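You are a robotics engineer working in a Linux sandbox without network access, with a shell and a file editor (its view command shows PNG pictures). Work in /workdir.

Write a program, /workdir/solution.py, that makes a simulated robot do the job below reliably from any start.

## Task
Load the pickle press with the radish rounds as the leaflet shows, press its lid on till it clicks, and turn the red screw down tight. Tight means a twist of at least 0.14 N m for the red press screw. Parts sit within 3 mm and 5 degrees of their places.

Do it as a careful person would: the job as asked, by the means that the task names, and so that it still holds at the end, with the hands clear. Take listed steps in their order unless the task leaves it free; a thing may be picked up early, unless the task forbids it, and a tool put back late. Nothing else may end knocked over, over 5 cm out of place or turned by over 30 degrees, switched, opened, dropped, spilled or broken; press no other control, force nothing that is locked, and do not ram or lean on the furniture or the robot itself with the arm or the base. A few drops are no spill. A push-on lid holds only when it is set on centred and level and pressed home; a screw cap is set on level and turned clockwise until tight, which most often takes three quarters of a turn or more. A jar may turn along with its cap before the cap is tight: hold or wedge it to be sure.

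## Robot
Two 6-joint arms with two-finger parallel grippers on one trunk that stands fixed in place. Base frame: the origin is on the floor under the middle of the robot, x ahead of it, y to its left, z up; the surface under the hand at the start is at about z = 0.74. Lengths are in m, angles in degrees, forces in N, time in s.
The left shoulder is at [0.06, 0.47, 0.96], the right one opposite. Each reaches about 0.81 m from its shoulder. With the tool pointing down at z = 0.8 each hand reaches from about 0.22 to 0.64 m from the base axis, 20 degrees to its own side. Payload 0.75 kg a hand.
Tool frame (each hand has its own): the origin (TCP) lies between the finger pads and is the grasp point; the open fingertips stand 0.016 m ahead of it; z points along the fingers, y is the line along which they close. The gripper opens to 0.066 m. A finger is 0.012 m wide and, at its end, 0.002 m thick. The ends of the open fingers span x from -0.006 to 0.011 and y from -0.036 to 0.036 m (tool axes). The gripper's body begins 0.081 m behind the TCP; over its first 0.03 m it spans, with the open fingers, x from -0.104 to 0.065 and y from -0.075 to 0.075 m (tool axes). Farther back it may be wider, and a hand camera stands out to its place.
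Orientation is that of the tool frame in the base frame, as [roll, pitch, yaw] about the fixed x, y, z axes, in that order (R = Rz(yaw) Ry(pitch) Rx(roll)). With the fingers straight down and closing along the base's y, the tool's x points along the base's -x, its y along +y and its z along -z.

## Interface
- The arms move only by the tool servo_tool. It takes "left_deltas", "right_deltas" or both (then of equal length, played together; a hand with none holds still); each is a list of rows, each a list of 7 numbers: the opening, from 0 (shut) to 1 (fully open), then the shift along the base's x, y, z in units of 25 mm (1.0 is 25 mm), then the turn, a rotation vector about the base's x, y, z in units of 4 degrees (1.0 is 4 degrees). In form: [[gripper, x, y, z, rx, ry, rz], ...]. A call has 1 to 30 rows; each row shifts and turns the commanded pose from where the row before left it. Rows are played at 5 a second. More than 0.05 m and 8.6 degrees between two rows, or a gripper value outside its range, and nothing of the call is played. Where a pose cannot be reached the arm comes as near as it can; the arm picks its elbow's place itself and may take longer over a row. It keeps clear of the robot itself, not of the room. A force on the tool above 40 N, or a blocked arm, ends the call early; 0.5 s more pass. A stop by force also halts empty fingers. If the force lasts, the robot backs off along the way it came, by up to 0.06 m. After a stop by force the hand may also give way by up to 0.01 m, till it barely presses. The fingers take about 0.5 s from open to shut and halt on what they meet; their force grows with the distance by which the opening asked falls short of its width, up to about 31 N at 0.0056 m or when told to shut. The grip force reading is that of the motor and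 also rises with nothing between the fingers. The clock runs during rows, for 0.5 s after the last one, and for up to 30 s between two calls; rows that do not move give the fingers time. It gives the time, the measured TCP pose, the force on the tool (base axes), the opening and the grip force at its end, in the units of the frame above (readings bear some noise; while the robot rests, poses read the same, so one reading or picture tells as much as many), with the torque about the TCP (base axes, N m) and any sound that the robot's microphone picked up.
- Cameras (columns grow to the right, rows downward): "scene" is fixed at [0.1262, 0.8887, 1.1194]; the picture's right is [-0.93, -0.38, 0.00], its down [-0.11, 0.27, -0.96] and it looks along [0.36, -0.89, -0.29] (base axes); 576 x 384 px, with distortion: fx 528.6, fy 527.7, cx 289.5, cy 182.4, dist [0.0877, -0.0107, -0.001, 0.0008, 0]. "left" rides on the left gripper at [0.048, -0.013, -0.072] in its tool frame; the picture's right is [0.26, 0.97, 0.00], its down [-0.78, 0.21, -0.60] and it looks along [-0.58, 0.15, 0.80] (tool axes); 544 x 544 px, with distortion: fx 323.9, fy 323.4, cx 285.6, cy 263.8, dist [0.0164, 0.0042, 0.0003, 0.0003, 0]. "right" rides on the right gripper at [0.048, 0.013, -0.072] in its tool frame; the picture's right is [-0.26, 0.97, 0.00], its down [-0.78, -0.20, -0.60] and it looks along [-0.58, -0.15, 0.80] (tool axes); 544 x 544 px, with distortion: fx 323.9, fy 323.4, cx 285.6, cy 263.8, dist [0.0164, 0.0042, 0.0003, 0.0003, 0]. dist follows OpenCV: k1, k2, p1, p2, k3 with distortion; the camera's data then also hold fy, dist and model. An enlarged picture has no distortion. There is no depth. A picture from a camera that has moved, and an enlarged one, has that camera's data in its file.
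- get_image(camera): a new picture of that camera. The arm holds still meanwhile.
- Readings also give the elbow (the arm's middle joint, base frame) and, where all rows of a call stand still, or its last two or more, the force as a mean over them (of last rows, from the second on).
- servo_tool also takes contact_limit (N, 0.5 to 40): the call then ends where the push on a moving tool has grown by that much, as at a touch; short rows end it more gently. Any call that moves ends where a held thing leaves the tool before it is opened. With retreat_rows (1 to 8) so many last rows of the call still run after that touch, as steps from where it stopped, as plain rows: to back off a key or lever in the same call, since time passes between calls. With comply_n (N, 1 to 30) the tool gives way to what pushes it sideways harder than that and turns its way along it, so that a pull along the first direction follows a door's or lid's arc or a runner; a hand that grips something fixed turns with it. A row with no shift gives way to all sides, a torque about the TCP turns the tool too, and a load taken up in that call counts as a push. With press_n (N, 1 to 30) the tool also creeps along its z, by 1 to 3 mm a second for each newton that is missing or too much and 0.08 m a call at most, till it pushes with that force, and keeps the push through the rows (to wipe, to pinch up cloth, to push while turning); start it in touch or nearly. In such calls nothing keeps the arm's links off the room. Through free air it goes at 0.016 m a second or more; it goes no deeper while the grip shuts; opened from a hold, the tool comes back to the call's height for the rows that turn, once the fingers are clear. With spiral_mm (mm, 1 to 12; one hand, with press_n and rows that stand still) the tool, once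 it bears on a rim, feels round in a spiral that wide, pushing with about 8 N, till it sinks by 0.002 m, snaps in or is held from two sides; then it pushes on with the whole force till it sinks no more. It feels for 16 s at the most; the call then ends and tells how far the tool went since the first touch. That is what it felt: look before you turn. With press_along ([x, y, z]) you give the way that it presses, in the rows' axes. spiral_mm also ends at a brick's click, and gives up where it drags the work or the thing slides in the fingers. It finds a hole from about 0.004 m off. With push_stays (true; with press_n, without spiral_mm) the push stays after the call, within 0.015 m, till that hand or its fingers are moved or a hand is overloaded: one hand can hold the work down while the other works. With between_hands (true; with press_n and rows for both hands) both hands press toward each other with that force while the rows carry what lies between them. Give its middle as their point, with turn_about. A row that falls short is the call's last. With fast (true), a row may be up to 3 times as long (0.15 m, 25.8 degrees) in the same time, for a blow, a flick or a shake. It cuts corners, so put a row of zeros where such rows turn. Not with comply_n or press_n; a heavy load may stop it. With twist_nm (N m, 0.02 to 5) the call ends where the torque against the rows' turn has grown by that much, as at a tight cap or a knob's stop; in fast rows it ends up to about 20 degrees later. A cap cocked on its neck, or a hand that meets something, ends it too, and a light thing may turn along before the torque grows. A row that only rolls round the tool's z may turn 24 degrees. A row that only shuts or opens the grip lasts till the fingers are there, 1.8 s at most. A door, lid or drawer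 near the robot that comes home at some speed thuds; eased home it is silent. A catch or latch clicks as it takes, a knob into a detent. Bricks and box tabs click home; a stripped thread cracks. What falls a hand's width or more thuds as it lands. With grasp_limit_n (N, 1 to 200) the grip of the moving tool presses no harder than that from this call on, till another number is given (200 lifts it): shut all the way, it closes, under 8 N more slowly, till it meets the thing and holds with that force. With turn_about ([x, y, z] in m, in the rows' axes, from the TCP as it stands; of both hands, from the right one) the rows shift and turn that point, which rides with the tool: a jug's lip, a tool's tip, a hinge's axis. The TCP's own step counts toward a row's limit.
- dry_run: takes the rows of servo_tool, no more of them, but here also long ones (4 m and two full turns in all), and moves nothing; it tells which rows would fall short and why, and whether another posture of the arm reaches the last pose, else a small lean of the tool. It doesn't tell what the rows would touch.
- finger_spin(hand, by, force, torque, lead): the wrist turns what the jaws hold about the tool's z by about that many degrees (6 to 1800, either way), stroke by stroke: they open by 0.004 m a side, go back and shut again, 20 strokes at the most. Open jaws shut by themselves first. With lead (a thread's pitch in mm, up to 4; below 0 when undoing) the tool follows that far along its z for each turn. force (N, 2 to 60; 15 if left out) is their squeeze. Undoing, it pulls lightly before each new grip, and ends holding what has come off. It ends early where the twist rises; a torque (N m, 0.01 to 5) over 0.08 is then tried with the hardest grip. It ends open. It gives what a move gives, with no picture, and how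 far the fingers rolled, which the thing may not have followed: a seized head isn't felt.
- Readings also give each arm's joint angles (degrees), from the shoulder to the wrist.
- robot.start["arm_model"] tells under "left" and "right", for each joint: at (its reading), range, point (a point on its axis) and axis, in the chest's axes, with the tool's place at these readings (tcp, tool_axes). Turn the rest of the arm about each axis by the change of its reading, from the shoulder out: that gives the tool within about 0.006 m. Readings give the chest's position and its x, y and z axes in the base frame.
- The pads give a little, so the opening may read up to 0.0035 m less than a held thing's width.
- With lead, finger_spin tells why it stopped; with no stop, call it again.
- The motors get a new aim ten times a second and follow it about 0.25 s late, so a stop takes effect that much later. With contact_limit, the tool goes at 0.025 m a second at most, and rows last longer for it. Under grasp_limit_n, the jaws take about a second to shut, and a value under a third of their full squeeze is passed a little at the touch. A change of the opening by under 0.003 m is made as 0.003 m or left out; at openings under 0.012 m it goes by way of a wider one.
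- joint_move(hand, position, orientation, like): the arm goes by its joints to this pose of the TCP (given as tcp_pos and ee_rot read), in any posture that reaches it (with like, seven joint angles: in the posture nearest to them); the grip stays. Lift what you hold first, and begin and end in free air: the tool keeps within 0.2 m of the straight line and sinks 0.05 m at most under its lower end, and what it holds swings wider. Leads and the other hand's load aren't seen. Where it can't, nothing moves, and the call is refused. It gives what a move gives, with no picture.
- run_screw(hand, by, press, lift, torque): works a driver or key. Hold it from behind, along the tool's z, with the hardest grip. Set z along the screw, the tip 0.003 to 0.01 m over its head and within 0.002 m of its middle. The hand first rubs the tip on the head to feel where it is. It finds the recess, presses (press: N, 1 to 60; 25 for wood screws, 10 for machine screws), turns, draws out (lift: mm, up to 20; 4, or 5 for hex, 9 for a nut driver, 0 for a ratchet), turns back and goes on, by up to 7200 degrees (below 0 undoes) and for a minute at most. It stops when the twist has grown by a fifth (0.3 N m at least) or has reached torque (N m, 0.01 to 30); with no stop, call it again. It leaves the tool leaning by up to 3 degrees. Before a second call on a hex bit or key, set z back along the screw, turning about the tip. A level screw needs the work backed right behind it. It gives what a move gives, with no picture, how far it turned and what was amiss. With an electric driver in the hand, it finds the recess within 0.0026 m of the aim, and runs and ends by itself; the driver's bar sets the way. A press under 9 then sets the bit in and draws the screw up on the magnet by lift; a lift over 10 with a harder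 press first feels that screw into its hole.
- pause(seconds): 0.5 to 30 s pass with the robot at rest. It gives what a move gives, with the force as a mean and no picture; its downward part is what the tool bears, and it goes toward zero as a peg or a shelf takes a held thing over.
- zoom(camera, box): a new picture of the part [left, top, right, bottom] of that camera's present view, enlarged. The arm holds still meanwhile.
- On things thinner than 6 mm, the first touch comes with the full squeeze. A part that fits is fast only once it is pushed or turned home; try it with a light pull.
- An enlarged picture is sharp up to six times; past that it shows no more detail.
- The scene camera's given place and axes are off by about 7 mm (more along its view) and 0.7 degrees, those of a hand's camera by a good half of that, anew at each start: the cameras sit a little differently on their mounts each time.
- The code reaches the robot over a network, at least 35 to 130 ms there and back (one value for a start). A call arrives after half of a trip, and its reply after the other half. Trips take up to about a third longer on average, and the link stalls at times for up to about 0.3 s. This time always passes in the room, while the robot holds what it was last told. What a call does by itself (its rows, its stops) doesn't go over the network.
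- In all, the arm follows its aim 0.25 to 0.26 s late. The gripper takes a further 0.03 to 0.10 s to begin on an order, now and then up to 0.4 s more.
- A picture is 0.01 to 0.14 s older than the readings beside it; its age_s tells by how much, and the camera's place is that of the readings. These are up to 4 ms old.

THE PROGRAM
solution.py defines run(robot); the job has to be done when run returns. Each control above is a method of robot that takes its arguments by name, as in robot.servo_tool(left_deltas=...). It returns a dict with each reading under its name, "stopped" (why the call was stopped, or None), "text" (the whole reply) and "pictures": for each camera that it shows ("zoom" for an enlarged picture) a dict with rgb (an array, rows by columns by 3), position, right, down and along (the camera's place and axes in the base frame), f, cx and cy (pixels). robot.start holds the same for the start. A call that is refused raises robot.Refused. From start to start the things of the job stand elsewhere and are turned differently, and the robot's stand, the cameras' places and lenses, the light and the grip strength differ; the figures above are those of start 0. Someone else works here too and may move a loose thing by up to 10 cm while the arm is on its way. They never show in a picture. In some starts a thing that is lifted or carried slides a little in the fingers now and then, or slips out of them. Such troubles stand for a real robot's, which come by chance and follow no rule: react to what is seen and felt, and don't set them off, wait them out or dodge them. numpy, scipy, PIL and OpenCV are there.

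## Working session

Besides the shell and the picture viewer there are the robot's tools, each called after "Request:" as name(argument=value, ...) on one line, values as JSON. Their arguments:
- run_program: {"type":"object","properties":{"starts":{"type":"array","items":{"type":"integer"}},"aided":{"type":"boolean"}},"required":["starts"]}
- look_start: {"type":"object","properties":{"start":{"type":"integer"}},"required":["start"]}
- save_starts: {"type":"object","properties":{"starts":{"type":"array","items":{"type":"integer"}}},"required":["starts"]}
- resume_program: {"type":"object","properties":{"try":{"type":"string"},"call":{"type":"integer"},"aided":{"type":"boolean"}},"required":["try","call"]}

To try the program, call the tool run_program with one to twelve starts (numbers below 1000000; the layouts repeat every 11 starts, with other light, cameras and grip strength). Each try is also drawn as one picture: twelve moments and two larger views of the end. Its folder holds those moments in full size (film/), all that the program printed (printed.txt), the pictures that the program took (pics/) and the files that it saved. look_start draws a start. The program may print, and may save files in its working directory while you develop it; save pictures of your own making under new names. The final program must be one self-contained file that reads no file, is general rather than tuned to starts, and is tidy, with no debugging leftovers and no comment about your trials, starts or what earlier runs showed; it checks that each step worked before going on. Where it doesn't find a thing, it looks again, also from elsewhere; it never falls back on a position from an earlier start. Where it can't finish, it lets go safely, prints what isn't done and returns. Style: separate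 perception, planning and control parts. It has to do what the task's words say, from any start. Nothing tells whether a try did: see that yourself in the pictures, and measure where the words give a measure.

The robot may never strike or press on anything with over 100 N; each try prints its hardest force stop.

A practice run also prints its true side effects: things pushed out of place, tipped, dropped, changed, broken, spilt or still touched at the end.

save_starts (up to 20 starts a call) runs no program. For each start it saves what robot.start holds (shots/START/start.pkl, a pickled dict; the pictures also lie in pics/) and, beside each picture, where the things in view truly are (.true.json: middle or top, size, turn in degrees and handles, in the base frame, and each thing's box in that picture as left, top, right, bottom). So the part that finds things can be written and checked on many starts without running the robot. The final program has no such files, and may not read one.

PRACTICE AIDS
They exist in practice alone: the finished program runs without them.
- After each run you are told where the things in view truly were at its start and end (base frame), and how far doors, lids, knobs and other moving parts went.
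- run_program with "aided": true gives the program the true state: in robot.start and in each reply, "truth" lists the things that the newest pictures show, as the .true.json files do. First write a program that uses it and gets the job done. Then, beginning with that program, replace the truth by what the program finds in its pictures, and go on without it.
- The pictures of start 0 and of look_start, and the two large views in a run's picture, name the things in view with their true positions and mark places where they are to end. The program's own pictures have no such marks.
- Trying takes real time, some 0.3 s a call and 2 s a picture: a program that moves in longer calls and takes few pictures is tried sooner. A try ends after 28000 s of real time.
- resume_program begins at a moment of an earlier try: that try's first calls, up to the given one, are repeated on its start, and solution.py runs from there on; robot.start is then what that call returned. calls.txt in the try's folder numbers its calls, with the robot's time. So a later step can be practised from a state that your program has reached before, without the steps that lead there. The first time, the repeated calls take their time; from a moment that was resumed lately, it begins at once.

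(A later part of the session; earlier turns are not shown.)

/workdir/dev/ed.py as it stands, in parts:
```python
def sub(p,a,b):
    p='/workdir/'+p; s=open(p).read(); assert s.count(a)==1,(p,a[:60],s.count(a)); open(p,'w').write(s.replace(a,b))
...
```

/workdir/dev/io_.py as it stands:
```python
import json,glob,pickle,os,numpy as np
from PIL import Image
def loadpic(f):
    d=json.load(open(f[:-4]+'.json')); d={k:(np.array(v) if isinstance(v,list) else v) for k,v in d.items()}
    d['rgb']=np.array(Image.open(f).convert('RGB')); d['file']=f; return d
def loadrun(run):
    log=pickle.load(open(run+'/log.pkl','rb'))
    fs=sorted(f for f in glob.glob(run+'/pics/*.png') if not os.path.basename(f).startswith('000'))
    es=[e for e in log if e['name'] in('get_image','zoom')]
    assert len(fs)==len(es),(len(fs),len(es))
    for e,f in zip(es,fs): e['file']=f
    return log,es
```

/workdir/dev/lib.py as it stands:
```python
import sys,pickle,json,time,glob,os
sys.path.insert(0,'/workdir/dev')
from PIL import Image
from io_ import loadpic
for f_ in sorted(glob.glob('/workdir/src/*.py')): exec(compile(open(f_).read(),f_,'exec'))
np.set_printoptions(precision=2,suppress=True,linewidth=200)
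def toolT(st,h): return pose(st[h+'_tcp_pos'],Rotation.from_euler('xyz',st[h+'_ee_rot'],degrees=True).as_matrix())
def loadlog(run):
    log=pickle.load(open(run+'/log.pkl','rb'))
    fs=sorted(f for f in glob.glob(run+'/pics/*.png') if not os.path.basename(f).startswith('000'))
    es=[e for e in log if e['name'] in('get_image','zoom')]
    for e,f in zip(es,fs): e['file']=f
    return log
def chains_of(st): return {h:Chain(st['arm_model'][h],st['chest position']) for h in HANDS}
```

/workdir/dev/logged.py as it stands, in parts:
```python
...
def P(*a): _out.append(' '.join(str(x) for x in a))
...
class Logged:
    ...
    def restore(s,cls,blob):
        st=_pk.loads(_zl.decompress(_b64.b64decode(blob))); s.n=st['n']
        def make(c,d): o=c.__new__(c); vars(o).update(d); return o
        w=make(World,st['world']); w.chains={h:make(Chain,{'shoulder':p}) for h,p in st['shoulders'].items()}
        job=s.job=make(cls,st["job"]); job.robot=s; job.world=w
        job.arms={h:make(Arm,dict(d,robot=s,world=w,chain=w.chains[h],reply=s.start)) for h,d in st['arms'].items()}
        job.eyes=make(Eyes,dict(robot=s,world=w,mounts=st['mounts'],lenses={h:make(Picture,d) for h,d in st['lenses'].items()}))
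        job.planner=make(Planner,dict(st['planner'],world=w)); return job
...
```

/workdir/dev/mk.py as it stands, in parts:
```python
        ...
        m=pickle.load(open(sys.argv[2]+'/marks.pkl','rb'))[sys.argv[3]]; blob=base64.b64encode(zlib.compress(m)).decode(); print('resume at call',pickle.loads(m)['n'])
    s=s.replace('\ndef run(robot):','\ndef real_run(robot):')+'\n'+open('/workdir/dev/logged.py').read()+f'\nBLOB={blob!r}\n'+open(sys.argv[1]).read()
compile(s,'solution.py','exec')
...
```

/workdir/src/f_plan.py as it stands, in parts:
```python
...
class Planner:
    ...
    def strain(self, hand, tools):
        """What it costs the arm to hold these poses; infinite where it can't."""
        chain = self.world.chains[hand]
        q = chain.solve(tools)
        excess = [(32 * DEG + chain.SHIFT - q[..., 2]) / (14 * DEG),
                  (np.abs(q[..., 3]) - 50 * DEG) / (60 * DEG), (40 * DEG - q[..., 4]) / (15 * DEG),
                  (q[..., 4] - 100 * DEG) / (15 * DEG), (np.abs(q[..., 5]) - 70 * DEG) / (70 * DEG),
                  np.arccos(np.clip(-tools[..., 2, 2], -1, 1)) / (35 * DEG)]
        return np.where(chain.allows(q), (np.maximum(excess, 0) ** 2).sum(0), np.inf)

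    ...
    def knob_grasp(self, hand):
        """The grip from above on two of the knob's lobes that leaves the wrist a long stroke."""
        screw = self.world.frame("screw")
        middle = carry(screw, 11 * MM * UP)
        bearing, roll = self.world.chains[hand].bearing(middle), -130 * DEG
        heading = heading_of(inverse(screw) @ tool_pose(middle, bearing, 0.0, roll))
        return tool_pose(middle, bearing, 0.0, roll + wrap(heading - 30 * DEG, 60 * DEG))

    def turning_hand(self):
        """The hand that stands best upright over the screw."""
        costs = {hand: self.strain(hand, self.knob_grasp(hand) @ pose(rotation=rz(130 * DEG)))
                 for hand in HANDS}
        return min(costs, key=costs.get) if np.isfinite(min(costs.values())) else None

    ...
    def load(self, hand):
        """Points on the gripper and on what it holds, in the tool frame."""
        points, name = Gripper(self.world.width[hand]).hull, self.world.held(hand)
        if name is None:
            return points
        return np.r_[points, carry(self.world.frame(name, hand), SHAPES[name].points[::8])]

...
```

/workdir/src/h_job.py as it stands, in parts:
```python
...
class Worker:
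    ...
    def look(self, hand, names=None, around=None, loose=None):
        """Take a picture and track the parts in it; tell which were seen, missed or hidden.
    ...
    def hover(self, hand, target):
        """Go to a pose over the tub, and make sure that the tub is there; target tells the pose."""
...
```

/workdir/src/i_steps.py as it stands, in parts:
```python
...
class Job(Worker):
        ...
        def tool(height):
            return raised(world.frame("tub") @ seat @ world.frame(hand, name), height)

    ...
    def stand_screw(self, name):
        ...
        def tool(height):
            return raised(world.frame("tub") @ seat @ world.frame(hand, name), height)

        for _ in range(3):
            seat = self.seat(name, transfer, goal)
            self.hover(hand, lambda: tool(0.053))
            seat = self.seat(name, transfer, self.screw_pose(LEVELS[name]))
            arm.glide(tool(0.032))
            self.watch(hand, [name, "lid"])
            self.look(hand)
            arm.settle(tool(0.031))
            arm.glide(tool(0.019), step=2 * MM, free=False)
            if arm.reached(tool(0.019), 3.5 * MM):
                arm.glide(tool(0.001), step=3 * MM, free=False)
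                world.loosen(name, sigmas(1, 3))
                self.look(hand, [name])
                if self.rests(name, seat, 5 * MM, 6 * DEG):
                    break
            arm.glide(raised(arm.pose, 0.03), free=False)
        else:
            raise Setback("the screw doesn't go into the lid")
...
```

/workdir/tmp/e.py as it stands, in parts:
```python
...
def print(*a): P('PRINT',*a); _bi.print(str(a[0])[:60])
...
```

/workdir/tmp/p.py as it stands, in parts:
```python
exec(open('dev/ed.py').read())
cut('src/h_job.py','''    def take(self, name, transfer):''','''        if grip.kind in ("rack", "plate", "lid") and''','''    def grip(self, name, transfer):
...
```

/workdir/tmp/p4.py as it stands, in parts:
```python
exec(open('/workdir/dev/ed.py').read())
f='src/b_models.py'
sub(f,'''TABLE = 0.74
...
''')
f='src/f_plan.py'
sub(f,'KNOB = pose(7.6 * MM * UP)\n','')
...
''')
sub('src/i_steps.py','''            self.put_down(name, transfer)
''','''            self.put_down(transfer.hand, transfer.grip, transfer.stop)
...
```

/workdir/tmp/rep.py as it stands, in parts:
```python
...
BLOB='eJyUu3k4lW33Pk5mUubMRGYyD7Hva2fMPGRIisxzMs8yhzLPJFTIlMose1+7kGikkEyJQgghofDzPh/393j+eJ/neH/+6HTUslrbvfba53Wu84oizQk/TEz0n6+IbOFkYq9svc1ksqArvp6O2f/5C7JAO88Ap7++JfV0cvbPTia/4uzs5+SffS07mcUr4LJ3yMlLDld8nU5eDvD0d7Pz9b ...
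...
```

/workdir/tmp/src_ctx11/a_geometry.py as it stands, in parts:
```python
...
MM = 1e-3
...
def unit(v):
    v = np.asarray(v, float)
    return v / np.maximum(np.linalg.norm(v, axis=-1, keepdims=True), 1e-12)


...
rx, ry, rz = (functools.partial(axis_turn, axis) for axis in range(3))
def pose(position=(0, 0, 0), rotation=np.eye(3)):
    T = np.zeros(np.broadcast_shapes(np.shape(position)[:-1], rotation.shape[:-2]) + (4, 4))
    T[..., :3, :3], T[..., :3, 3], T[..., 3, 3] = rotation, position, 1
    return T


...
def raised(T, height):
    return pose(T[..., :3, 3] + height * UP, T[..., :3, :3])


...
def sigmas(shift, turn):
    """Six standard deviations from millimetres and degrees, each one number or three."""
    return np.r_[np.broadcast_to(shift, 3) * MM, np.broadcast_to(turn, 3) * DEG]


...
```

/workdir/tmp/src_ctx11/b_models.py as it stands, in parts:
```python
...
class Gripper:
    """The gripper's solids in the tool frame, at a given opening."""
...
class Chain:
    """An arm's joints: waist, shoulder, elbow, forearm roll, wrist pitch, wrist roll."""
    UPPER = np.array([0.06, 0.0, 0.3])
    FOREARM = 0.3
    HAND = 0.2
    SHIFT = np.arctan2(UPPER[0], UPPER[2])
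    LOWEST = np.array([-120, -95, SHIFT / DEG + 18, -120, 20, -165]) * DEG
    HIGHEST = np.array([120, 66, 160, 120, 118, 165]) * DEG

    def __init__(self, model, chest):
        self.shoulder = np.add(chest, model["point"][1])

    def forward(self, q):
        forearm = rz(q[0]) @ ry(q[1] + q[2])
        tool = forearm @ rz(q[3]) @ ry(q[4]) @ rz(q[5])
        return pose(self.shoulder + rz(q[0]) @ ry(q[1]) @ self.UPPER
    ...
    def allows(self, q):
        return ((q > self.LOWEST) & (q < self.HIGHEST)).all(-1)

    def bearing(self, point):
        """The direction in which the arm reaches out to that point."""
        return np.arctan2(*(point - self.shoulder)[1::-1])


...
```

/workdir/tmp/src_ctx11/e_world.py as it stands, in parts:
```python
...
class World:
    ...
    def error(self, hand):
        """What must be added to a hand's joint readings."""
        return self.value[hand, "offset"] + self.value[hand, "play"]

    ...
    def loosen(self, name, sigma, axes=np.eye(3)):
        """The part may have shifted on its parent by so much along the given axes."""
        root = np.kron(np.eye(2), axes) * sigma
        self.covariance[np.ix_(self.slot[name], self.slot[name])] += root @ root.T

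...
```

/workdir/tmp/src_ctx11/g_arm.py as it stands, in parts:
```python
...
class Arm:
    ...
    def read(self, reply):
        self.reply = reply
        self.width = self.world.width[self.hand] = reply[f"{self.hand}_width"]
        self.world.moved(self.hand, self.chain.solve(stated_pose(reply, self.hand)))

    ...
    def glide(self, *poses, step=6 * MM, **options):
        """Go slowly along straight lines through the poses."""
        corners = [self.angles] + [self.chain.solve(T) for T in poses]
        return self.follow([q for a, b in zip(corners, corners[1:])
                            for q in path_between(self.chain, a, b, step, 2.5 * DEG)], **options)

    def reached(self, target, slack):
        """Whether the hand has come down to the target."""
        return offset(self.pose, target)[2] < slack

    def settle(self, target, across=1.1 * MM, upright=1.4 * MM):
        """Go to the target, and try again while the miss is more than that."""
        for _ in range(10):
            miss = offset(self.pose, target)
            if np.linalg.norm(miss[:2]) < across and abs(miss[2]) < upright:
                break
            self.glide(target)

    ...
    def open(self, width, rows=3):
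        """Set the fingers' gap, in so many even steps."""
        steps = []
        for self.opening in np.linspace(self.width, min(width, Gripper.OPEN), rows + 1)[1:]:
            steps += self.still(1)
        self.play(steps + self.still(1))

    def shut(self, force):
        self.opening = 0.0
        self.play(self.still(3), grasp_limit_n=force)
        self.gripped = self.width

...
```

```bash
cd /workdir; export OMP_NUM_THREADS=1; cat > dev/creep.py <<'EOF'
# the tub's travel in the tightening, by kind of call, along its total travel
exec(open('/workdir/dev/lib.py').read())
import re
tot=collections.Counter(); sq=collections.Counter()
for run in sys.argv[1:]:
    log=pickle.load(open(run+'/log.pkl','rb')); out=open(run+'/out.txt').read()
    a=int(re.findall(r'MARK tighten screw call (\d+)',out)[0])
    bear={int(n) for n in re.findall(r'\[(\d+)\]   bear',out)}; ends={int(n) for n in re.findall(r'\[(\d+)\]   stroke',out)}
    last=None; ev=[]; state='free'; nb=0; hand=None
    for e in log[a:]:
        t=[t for t in e.get('truth',[]) if t['name'] in('pickle press tub','pickle press lid')]
        k='free'
        if e['name']=='servo_tool':
            if 'grasp_limit_n' in e['args']: k='shut'; state='held'; nb=0; hand=[x[:-7] for x in e['args'] if x.endswith('deltas')][0]
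            elif e['n'] in bear: k='bear1' if nb==0 else 'rebear'; nb+=1
            elif 'twist_nm' in e['args']: k='brisk'
            elif e['n']-1 in ends: k='unbear'
            elif e['n']-2 in ends: k='open'; state='free'
            elif state=='held': k='step'
        if t:
            c=np.array(t[0]['centre'][:2])/MM
            if last is not None: ev.append((k,c-last))
            last=c
    T=sum(d for _,d in ev); u=unit(T); s=collections.Counter()
    for k,d in ev: s[k]+=d@u; sq[k]+=d@d
    b=chains_of(log[0])[hand].bearing(np.r_[last*MM,0])
    print(run[-3:],hand[0],'rad/tan',np.round(T@rz(b)[:2,:2]),{k:round(v) for k,v in s.items()}); tot.update(s)
print({k:round(v) for k,v in tot.items()}); print({k:round(v) for k,v in sq.items()})
EOF
python3 dev/creep.py runs/052_* runs/048_* runs/045_* 2>&1 | cut -c1-190
```

```text
220 l rad/tan [-5. -4.] {'free': 0, 'shut': 0, 'bear1': 1, 'step': 0, 'brisk': 5, 'unbear': 0, 'open': 0, 'rebear': 0}
221 r rad/tan [2. 8.] {'free': 0, 'shut': 5, 'bear1': 2, 'step': 3, 'brisk': 0, 'unbear': 0, 'open': 0, 'rebear': 0}
222 r rad/tan [0. 4.] {'free': 0, 'shut': 5, 'bear1': 0, 'step': 1, 'brisk': -1, 'unbear': -1, 'open': 1, 'rebear': 0}
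223 l rad/tan [-3. -6.] {'free': 0, 'shut': 5, 'bear1': 1, 'step': -1, 'brisk': 1, 'unbear': 1, 'open': 0, 'rebear': 0}
224 r rad/tan [ 9. -8.] {'free': 0, 'shut': -3, 'bear1': 0, 'step': 2, 'brisk': 12, 'unbear': 1, 'open': 0, 'rebear': 0}
225 r rad/tan [-5.  1.] {'free': 0, 'shut': 4, 'bear1': -1, 'step': -3, 'brisk': 3, 'unbear': 1, 'open': 1, 'rebear': 0}
226 r rad/tan [-21.  -5.] {'free': 0, 'shut': 6, 'bear1': 1, 'step': 0, 'brisk': 11, 'unbear': 3, 'open': 0, 'rebear': 1}
227 r rad/tan [3. 4.] {'free': 0, 'shut': 5, 'bear1': 0, 'step': 2, 'brisk': -1, 'unbear': -3, 'open': 1, 'rebear': 1}
228 l rad/tan [ 2. -1.] {'free': 0, 'shut': -1, 'bear1': 1, 'step': 3, 'brisk': 2, 'unbear': -3, 'open': 0, 'rebear': 0}
229 l rad/tan [-9. -6.] {'free': 0, 'shut': 5, 'bear1': 2, 'step': 0, 'brisk': 3, 'unbear': 1, 'open': 0, 'rebear': 0}
230 l rad/tan [-3.  6.] {'free': 0, 'shut': 4, 'bear1': 0, 'step': 0, 'brisk': 3, 'unbear': 0, 'open': 0, 'rebear': 0}
153 l rad/tan [-11.  10.] {'free': 0, 'shut': 1, 'bear1': 1, 'step': 3, 'brisk': 10, 'unbear': 1, 'open': 0, 'rebear': -1}
159 r rad/tan [ 3. -9.] {'free': 0, 'shut': 3, 'bear1': 0, 'step': 2, 'brisk': 5, 'unbear': 0, 'open': 0, 'rebear': 0}
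170 r rad/tan [10.  4.] {'free': 0, 'shut': 1, 'bear1': 0, 'step': 0, 'brisk': 3, 'unbear': 1, 'open': 4, 'rebear': 1}
181 r rad/tan [-5. -8.] {'free': 0, 'shut': 8, 'bear1': 0, 'step': 1, 'brisk': -2, 'unbear': 2, 'open': 0, 'rebear': 0}
192 r rad/tan [ 1. -4.] {'free': 0, 'shut': 1, 'bear1': 0, 'step': 2, 'brisk': -1, 'unbear': 1, 'open': 0, 'rebear': 0}
{'free': 0, 'shut': 50, 'bear1': 8, 'step': 14, 'brisk': 52, 'unbear': 5, 'open': 6, 'rebear': 1}
{'free': 0, 'shut': 250, 'bear1': 19, 'step': 37, 'brisk': 210, 'unbear': 56, 'open': 24, 'rebear': 6}
```

```bash
cd /workdir; export OMP_NUM_THREADS=1; python3 - <<'EOF'
exec(open('dev/ed.py').read())
sub('dev/logged.py',"dict(robot=s,world=w,mounts=st['mounts'],","dict(robot=s,world=w,latest=collections.deque(maxlen=12),mounts=st['mounts'],")
sub('src/f_plan.py','''        return np.where(chain.allows(q), (np.maximum(excess, 0) ** 2).sum(0), np.inf)''','''        within = chain.allows(q) & (q - self.world.error(hand) < chain.HIGHEST).all(-1)
        return np.where(within, (np.maximum(excess, 0) ** 2).sum(0), np.inf)''')
sub('src/b_models.py','[120, 66, 160, 120, 118, 165]','[120, 68, 160, 120, 120, 165]')
sub('src/i_steps.py','''            arm.glide(tool(0.019), step=2 * MM, free=False)
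            if arm.reached(tool(0.019), 3.5 * MM):''','''            arm.glide(tool(0.012), step=2 * MM, free=False)
            if arm.reached(tool(0.012), 10 * MM):''')
EOF
cat dev/res.sh; cat > dev/shuttest.py <<'EOF'
def experiment(R):
    job=R.restore(Job,BLOB); w=job.world; hand=job.planner.turning_hand(); arm=job.arms[hand]; arm.opening=Gripper.OPEN
    g=lambda:job.planner.knob_grasp(hand)
    job.hover(hand,lambda:raised(g(),.025)); arm.glide(raised(g(),.002))
    for k,(rec,side) in enumerate([((2,6,200),1),((2,6,200),-1),((1,2,3,4,6,10,200),1),((1,2,3,4,6,10,200),-1),((1,3,200),1),((1,3,200),-1)]):
        P('SERIES',rec,side,R.n)
        for _ in range(7):
            arm.settle(g()@pose([0,side*2*MM,0]),across=.9*MM)
            for f in rec: arm.shut(f)
            arm.open(Gripper.OPEN); w.loosen('tub',sigmas((2,2,0),(0,0,1))); w.loosen('screw',sigmas((0,0,.3),(0,0,3))); job.look(hand,['lid','screw'],loose='screw')
    P('SERIES',0,0,R.n)
EOF
cat dev/full.py dev/shuttest.py > tmp/e.py; python3 dev/mk.py tmp/e.py runs/052_start221 'tighten screw'
```

```text
#!/bin/bash
# usage: res.sh run_folder mark first_step_index
cd /workdir; (cat dev/full.py; echo "experiment=lambda R:resume(R,$3)") > tmp/e.py; python3 dev/mk.py tmp/e.py "$1" "$2"
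resume at call 402
```

Request:
resume_program(try="052_start221", call=402, aided=true)

```text
start 221: the program ran to its end; ended at 1279 s after 359 calls; force stops 0; side effects: none; picture: runs/053_start221/film.png
truly, at the start (base frame, m): pickle press tub middle [0.446, -0.045, 0.773], turned -94.0 degrees; drain rack middle [0.291, -0.037, 0.753], turned -94.0 degrees; pressure plate middle [0.29, 0.115, 0.751], turned -91.0 degrees; radish round middle [0.269, -0.178, 0.757], turned -29.0 degrees; radish round middle [0.377, -0.164, 0.759], turned -92.0 degrees; radish round middle [0.479, -0.181, 0.759], turned 114.0 degrees; radish round middle [0.56, -0.192, 0.755], turned -51.0 degrees; pickle press lid middle [0.45, 0.114, 0.757], turned -79.0 degrees; red press screw middle [0.609, -0.101, 0.761], turned 30.0 degrees; blue guest cup middle [0.423, -0.28, 0.773], turned -90.0 degrees; steel tea infuser middle [0.283, -0.28, 0.762], turned -90.0 degrees; tea ball middle [0.353, -0.28, 0.751], turned -90.0 degrees; radish dish middle [0.412, -0.165, 0.744], turned -92.0 degrees; wooden saucer middle [0.523, -0.28, 0.746], turned -90.0 degrees; screw holder middle [0.565, 0.02, 0.755], turned -90.0 degrees; pink napkin middle [0.367, -0.48, 0.746], its own corners [[0.253, -0.389, 0.744], [0.267, -0.633, 0.753], [0.369, -0.406, 0.745], [0.502, -0.374, 0.744]], 66% lying open
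truly, at the end (base frame, m): pickle press tub middle [0.447, -0.023, 0.773], turned -96.0 degrees; drain rack middle [0.448, -0.022, 0.756], turned -96.0 degrees; pressure plate middle [0.448, -0.023, 0.783], turned -96.0 degrees; radish round middle [0.472, -0.054, 0.761], turned 131.0 degrees; radish round middle [0.422, 0.003, 0.761], turned -94.0 degrees; radish round middle [0.417, -0.05, 0.761], turned 8.0 degrees; pickle press lid middle [0.447, -0.023, 0.816], turned -7.0 degrees; red press screw middle [0.447, -0.023, 0.834], turned 31.0 degrees; screw holder middle [0.565, 0.02, 0.755], turned -90.0 degrees; radish dish middle [0.412, -0.165, 0.744], turned -92.0 degrees; blue guest cup middle [0.423, -0.28, 0.773], turned -90.0 degrees; wooden saucer middle [0.523, -0.28, 0.746], turned -90.0 degrees; tea ball middle [0.353, -0.28, 0.751], turned -90.0 degrees; steel tea infuser middle [0.283, -0.28, 0.762], turned -90.0 degrees; pickle leaflet middle [0.794, -0.072, 0.873], turned -89.0 degrees; blue cup lid middle [0.62, -0.31, 0.755], turned -90.0 degrees
                       for q in path_between(self.chain, a,
```

```bash
cd /workdir; export OMP_NUM_THREADS=1; tail -14 runs/053_start221/out.txt | cut -c1-160; cat > dev/shutan.py <<'EOF'
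exec(open('/workdir/dev/lib.py').read())
import re
run=sys.argv[1]; log=pickle.load(open(run+'/log.pkl','rb')); out=open(run+'/out.txt').read()
ser=re.findall(r'SERIES (.*) (-?\d) (\d+)',out); ser+=[('','',str(log[-1]['n']))]
for (rec,side,a),(_,_,b) in zip(ser,ser[1:]):
    by=collections.defaultdict(lambda:np.zeros(2)); last=None; rel=[]; dur=collections.defaultdict(list); lt=None
    for e in log:
        tr=lambda n:[t for t in e.get('truth',[]) if t['name']==n]
        if not int(a)<=e['n']<=int(b) or not tr('pickle press tub'): continue
        c=np.array(tr('pickle press tub')[0]['centre'][:2])/MM; k=e['args'].get('grasp_limit_n','x')
        if last is not None: by[k]+=c-last
        if lt and 'time' in e and k!='x': dur[k].append((e['time']-lt,e['right_width']/MM))
        last=c; lt=e.get('time',lt)
        if len(tr('radish round'))==4: rel.append(np.mean([t['centre'][:2] for t in tr('radish round')],0)/MM-c)
    if len(rel)>4: rel=np.array(rel); n=len(rel); print(rec,side,{k:np.round(v).tolist() for k,v in by.items()},'rel',rel[:n//3].mean(0),rel[-n//3:].mean(0),{k:np.round(np.median(v,0),1).tolist() for k,v in dur.items()})
EOF
python3 dev/shutan.py runs/053_start221
```

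```text
    return self.follow([q for a, b in zip(corners, corners[1:])
           ~~~~~~~~~~~^^^^^^^^^^^^^^^^^^^^^^^^^^^^^^^^^^^^^^^^^
                        for q in path_between(self.chain, a, b, step, 2.5 * DEG)], **options)
                        ^^^^^^^^^^^^^^^^^^^^^^^^^^^^^^^^^^^^^^^^^^^^^^^^^^^^^^^^^^^^^^^^^^^^^
  File "solution.py", line 1595, in follow
    raise Setback(f"the {self.hand} arm was stopped: {stopped}")
<run_path>.Setback: the right arm was stopped: right hand out of reach, approached as far as the arm can

PRINT                        for q in path_between(self.chain, a, b, step, 2.5 * DEG)], **options)
                        ^^^^^^^^^^^^^^^^^^^^^^^^^^^^^^^^^^^^^^^^^^^^^^^^^^^^^^^^^^^^^^^^^^^^^
  File "solution.py", line 1595, in follow
    raise Setback(f"the {self.hand} arm was stopped: {stopped}")
<run_path>.Setback: the right arm was stopped: right hand out of reach, approached as far as the arm can

(2, 6, 200) 1 {'x': [0.0, 0.0], 2: [-1.0, -4.0], 6: [0.0, 0.0], 200: [1.0, 1.0]} rel [ 0.83 -1.61] [ 0.75 -0.97] {2: [2.5, 47.6], 6: [1.2, 47.3], 200: [1.2, 46.6]}
(2, 6, 200) -1 {'x': [0.0, 0.0], 2: [2.0, 11.0], 6: [0.0, 0.0], 200: [0.0, 0.0]} rel [ 1.32 -1.44] [ 0.75 -3.12] {2: [2.6, 47.6], 6: [1.2, 47.3], 200: [1.2, 46.6]}
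(1, 2, 3, 4, 6, 10, 200) 1 {'x': [0.0, 0.0], 1: [-3.0, -4.0], 2: [0.0, -1.0], 3: [0.0, 0.0], 4: [0.0, 0.0], 6: [0.0, 0.0], 10: [0.0, -1.0], 200: [0.0, 0.0]} rel [ 0.57 -3.66] [ 0.56 -2.42] {1: [2.5, 47.6], 2: [1.2, 47.6], 3: [1.2, 47.6], 4: [1.2, 47.6], 6: [1.2, 47.3], 10: [1.2, 47.3], 200: [1.2, 46.6]}
(1, 2, 3, 4, 6, 10, 200) -1 {'x': [6.0, 3.0], 1: [5.0, 19.0], 2: [0.0, 0.0], 3: [0.0, 0.0], 4: [0.0, 0.0], 6: [0.0, 0.0], 10: [0.0, 0.0], 200: [0.0, 1.0]} rel [ 0.37 -2.86] [-0.56 -3.97] {1: [2.4, 47.6], 2: [1.2, 47.6], 3: [1.2, 47.6], 4: [1.2, 47.6], 6: [1.2, 47.3], 10: [1.2, 47.3], 200: [1.2, 46.6]}
(1, 3, 200) 1 {'x': [-1.0, 1.0], 1: [-3.0, -5.0], 3: [0.0, 0.0], 200: [0.0, 0.0]} rel [ 0.75 -2.18] [ 0.68 -1.86] {1: [2.7, 47.6], 3: [1.2, 47.6], 200: [1.2, 46.6]}
```

```bash
cd /workdir; wc -l src/*.py; ls runs | tail -20
```

```text
    33 src/0_head.py
   163 src/a_geometry.py
   185 src/b_models.py
   234 src/c_vision.py
   115 src/d_search.py
   127 src/e_world.py
   209 src/ee_eyes.py
   365 src/f_plan.py
   200 src/g_arm.py
   252 src/h_job.py
   368 src/i_steps.py
  2251 total
048_start153
048_start159
049_start200
049_start203
050_start154
050_start159
051_start152
051_start159
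052_start220
052_start221
052_start222
052_start223
052_start224
052_start225
052_start226
052_start227
052_start228
052_start229
052_start230
053_start221
```

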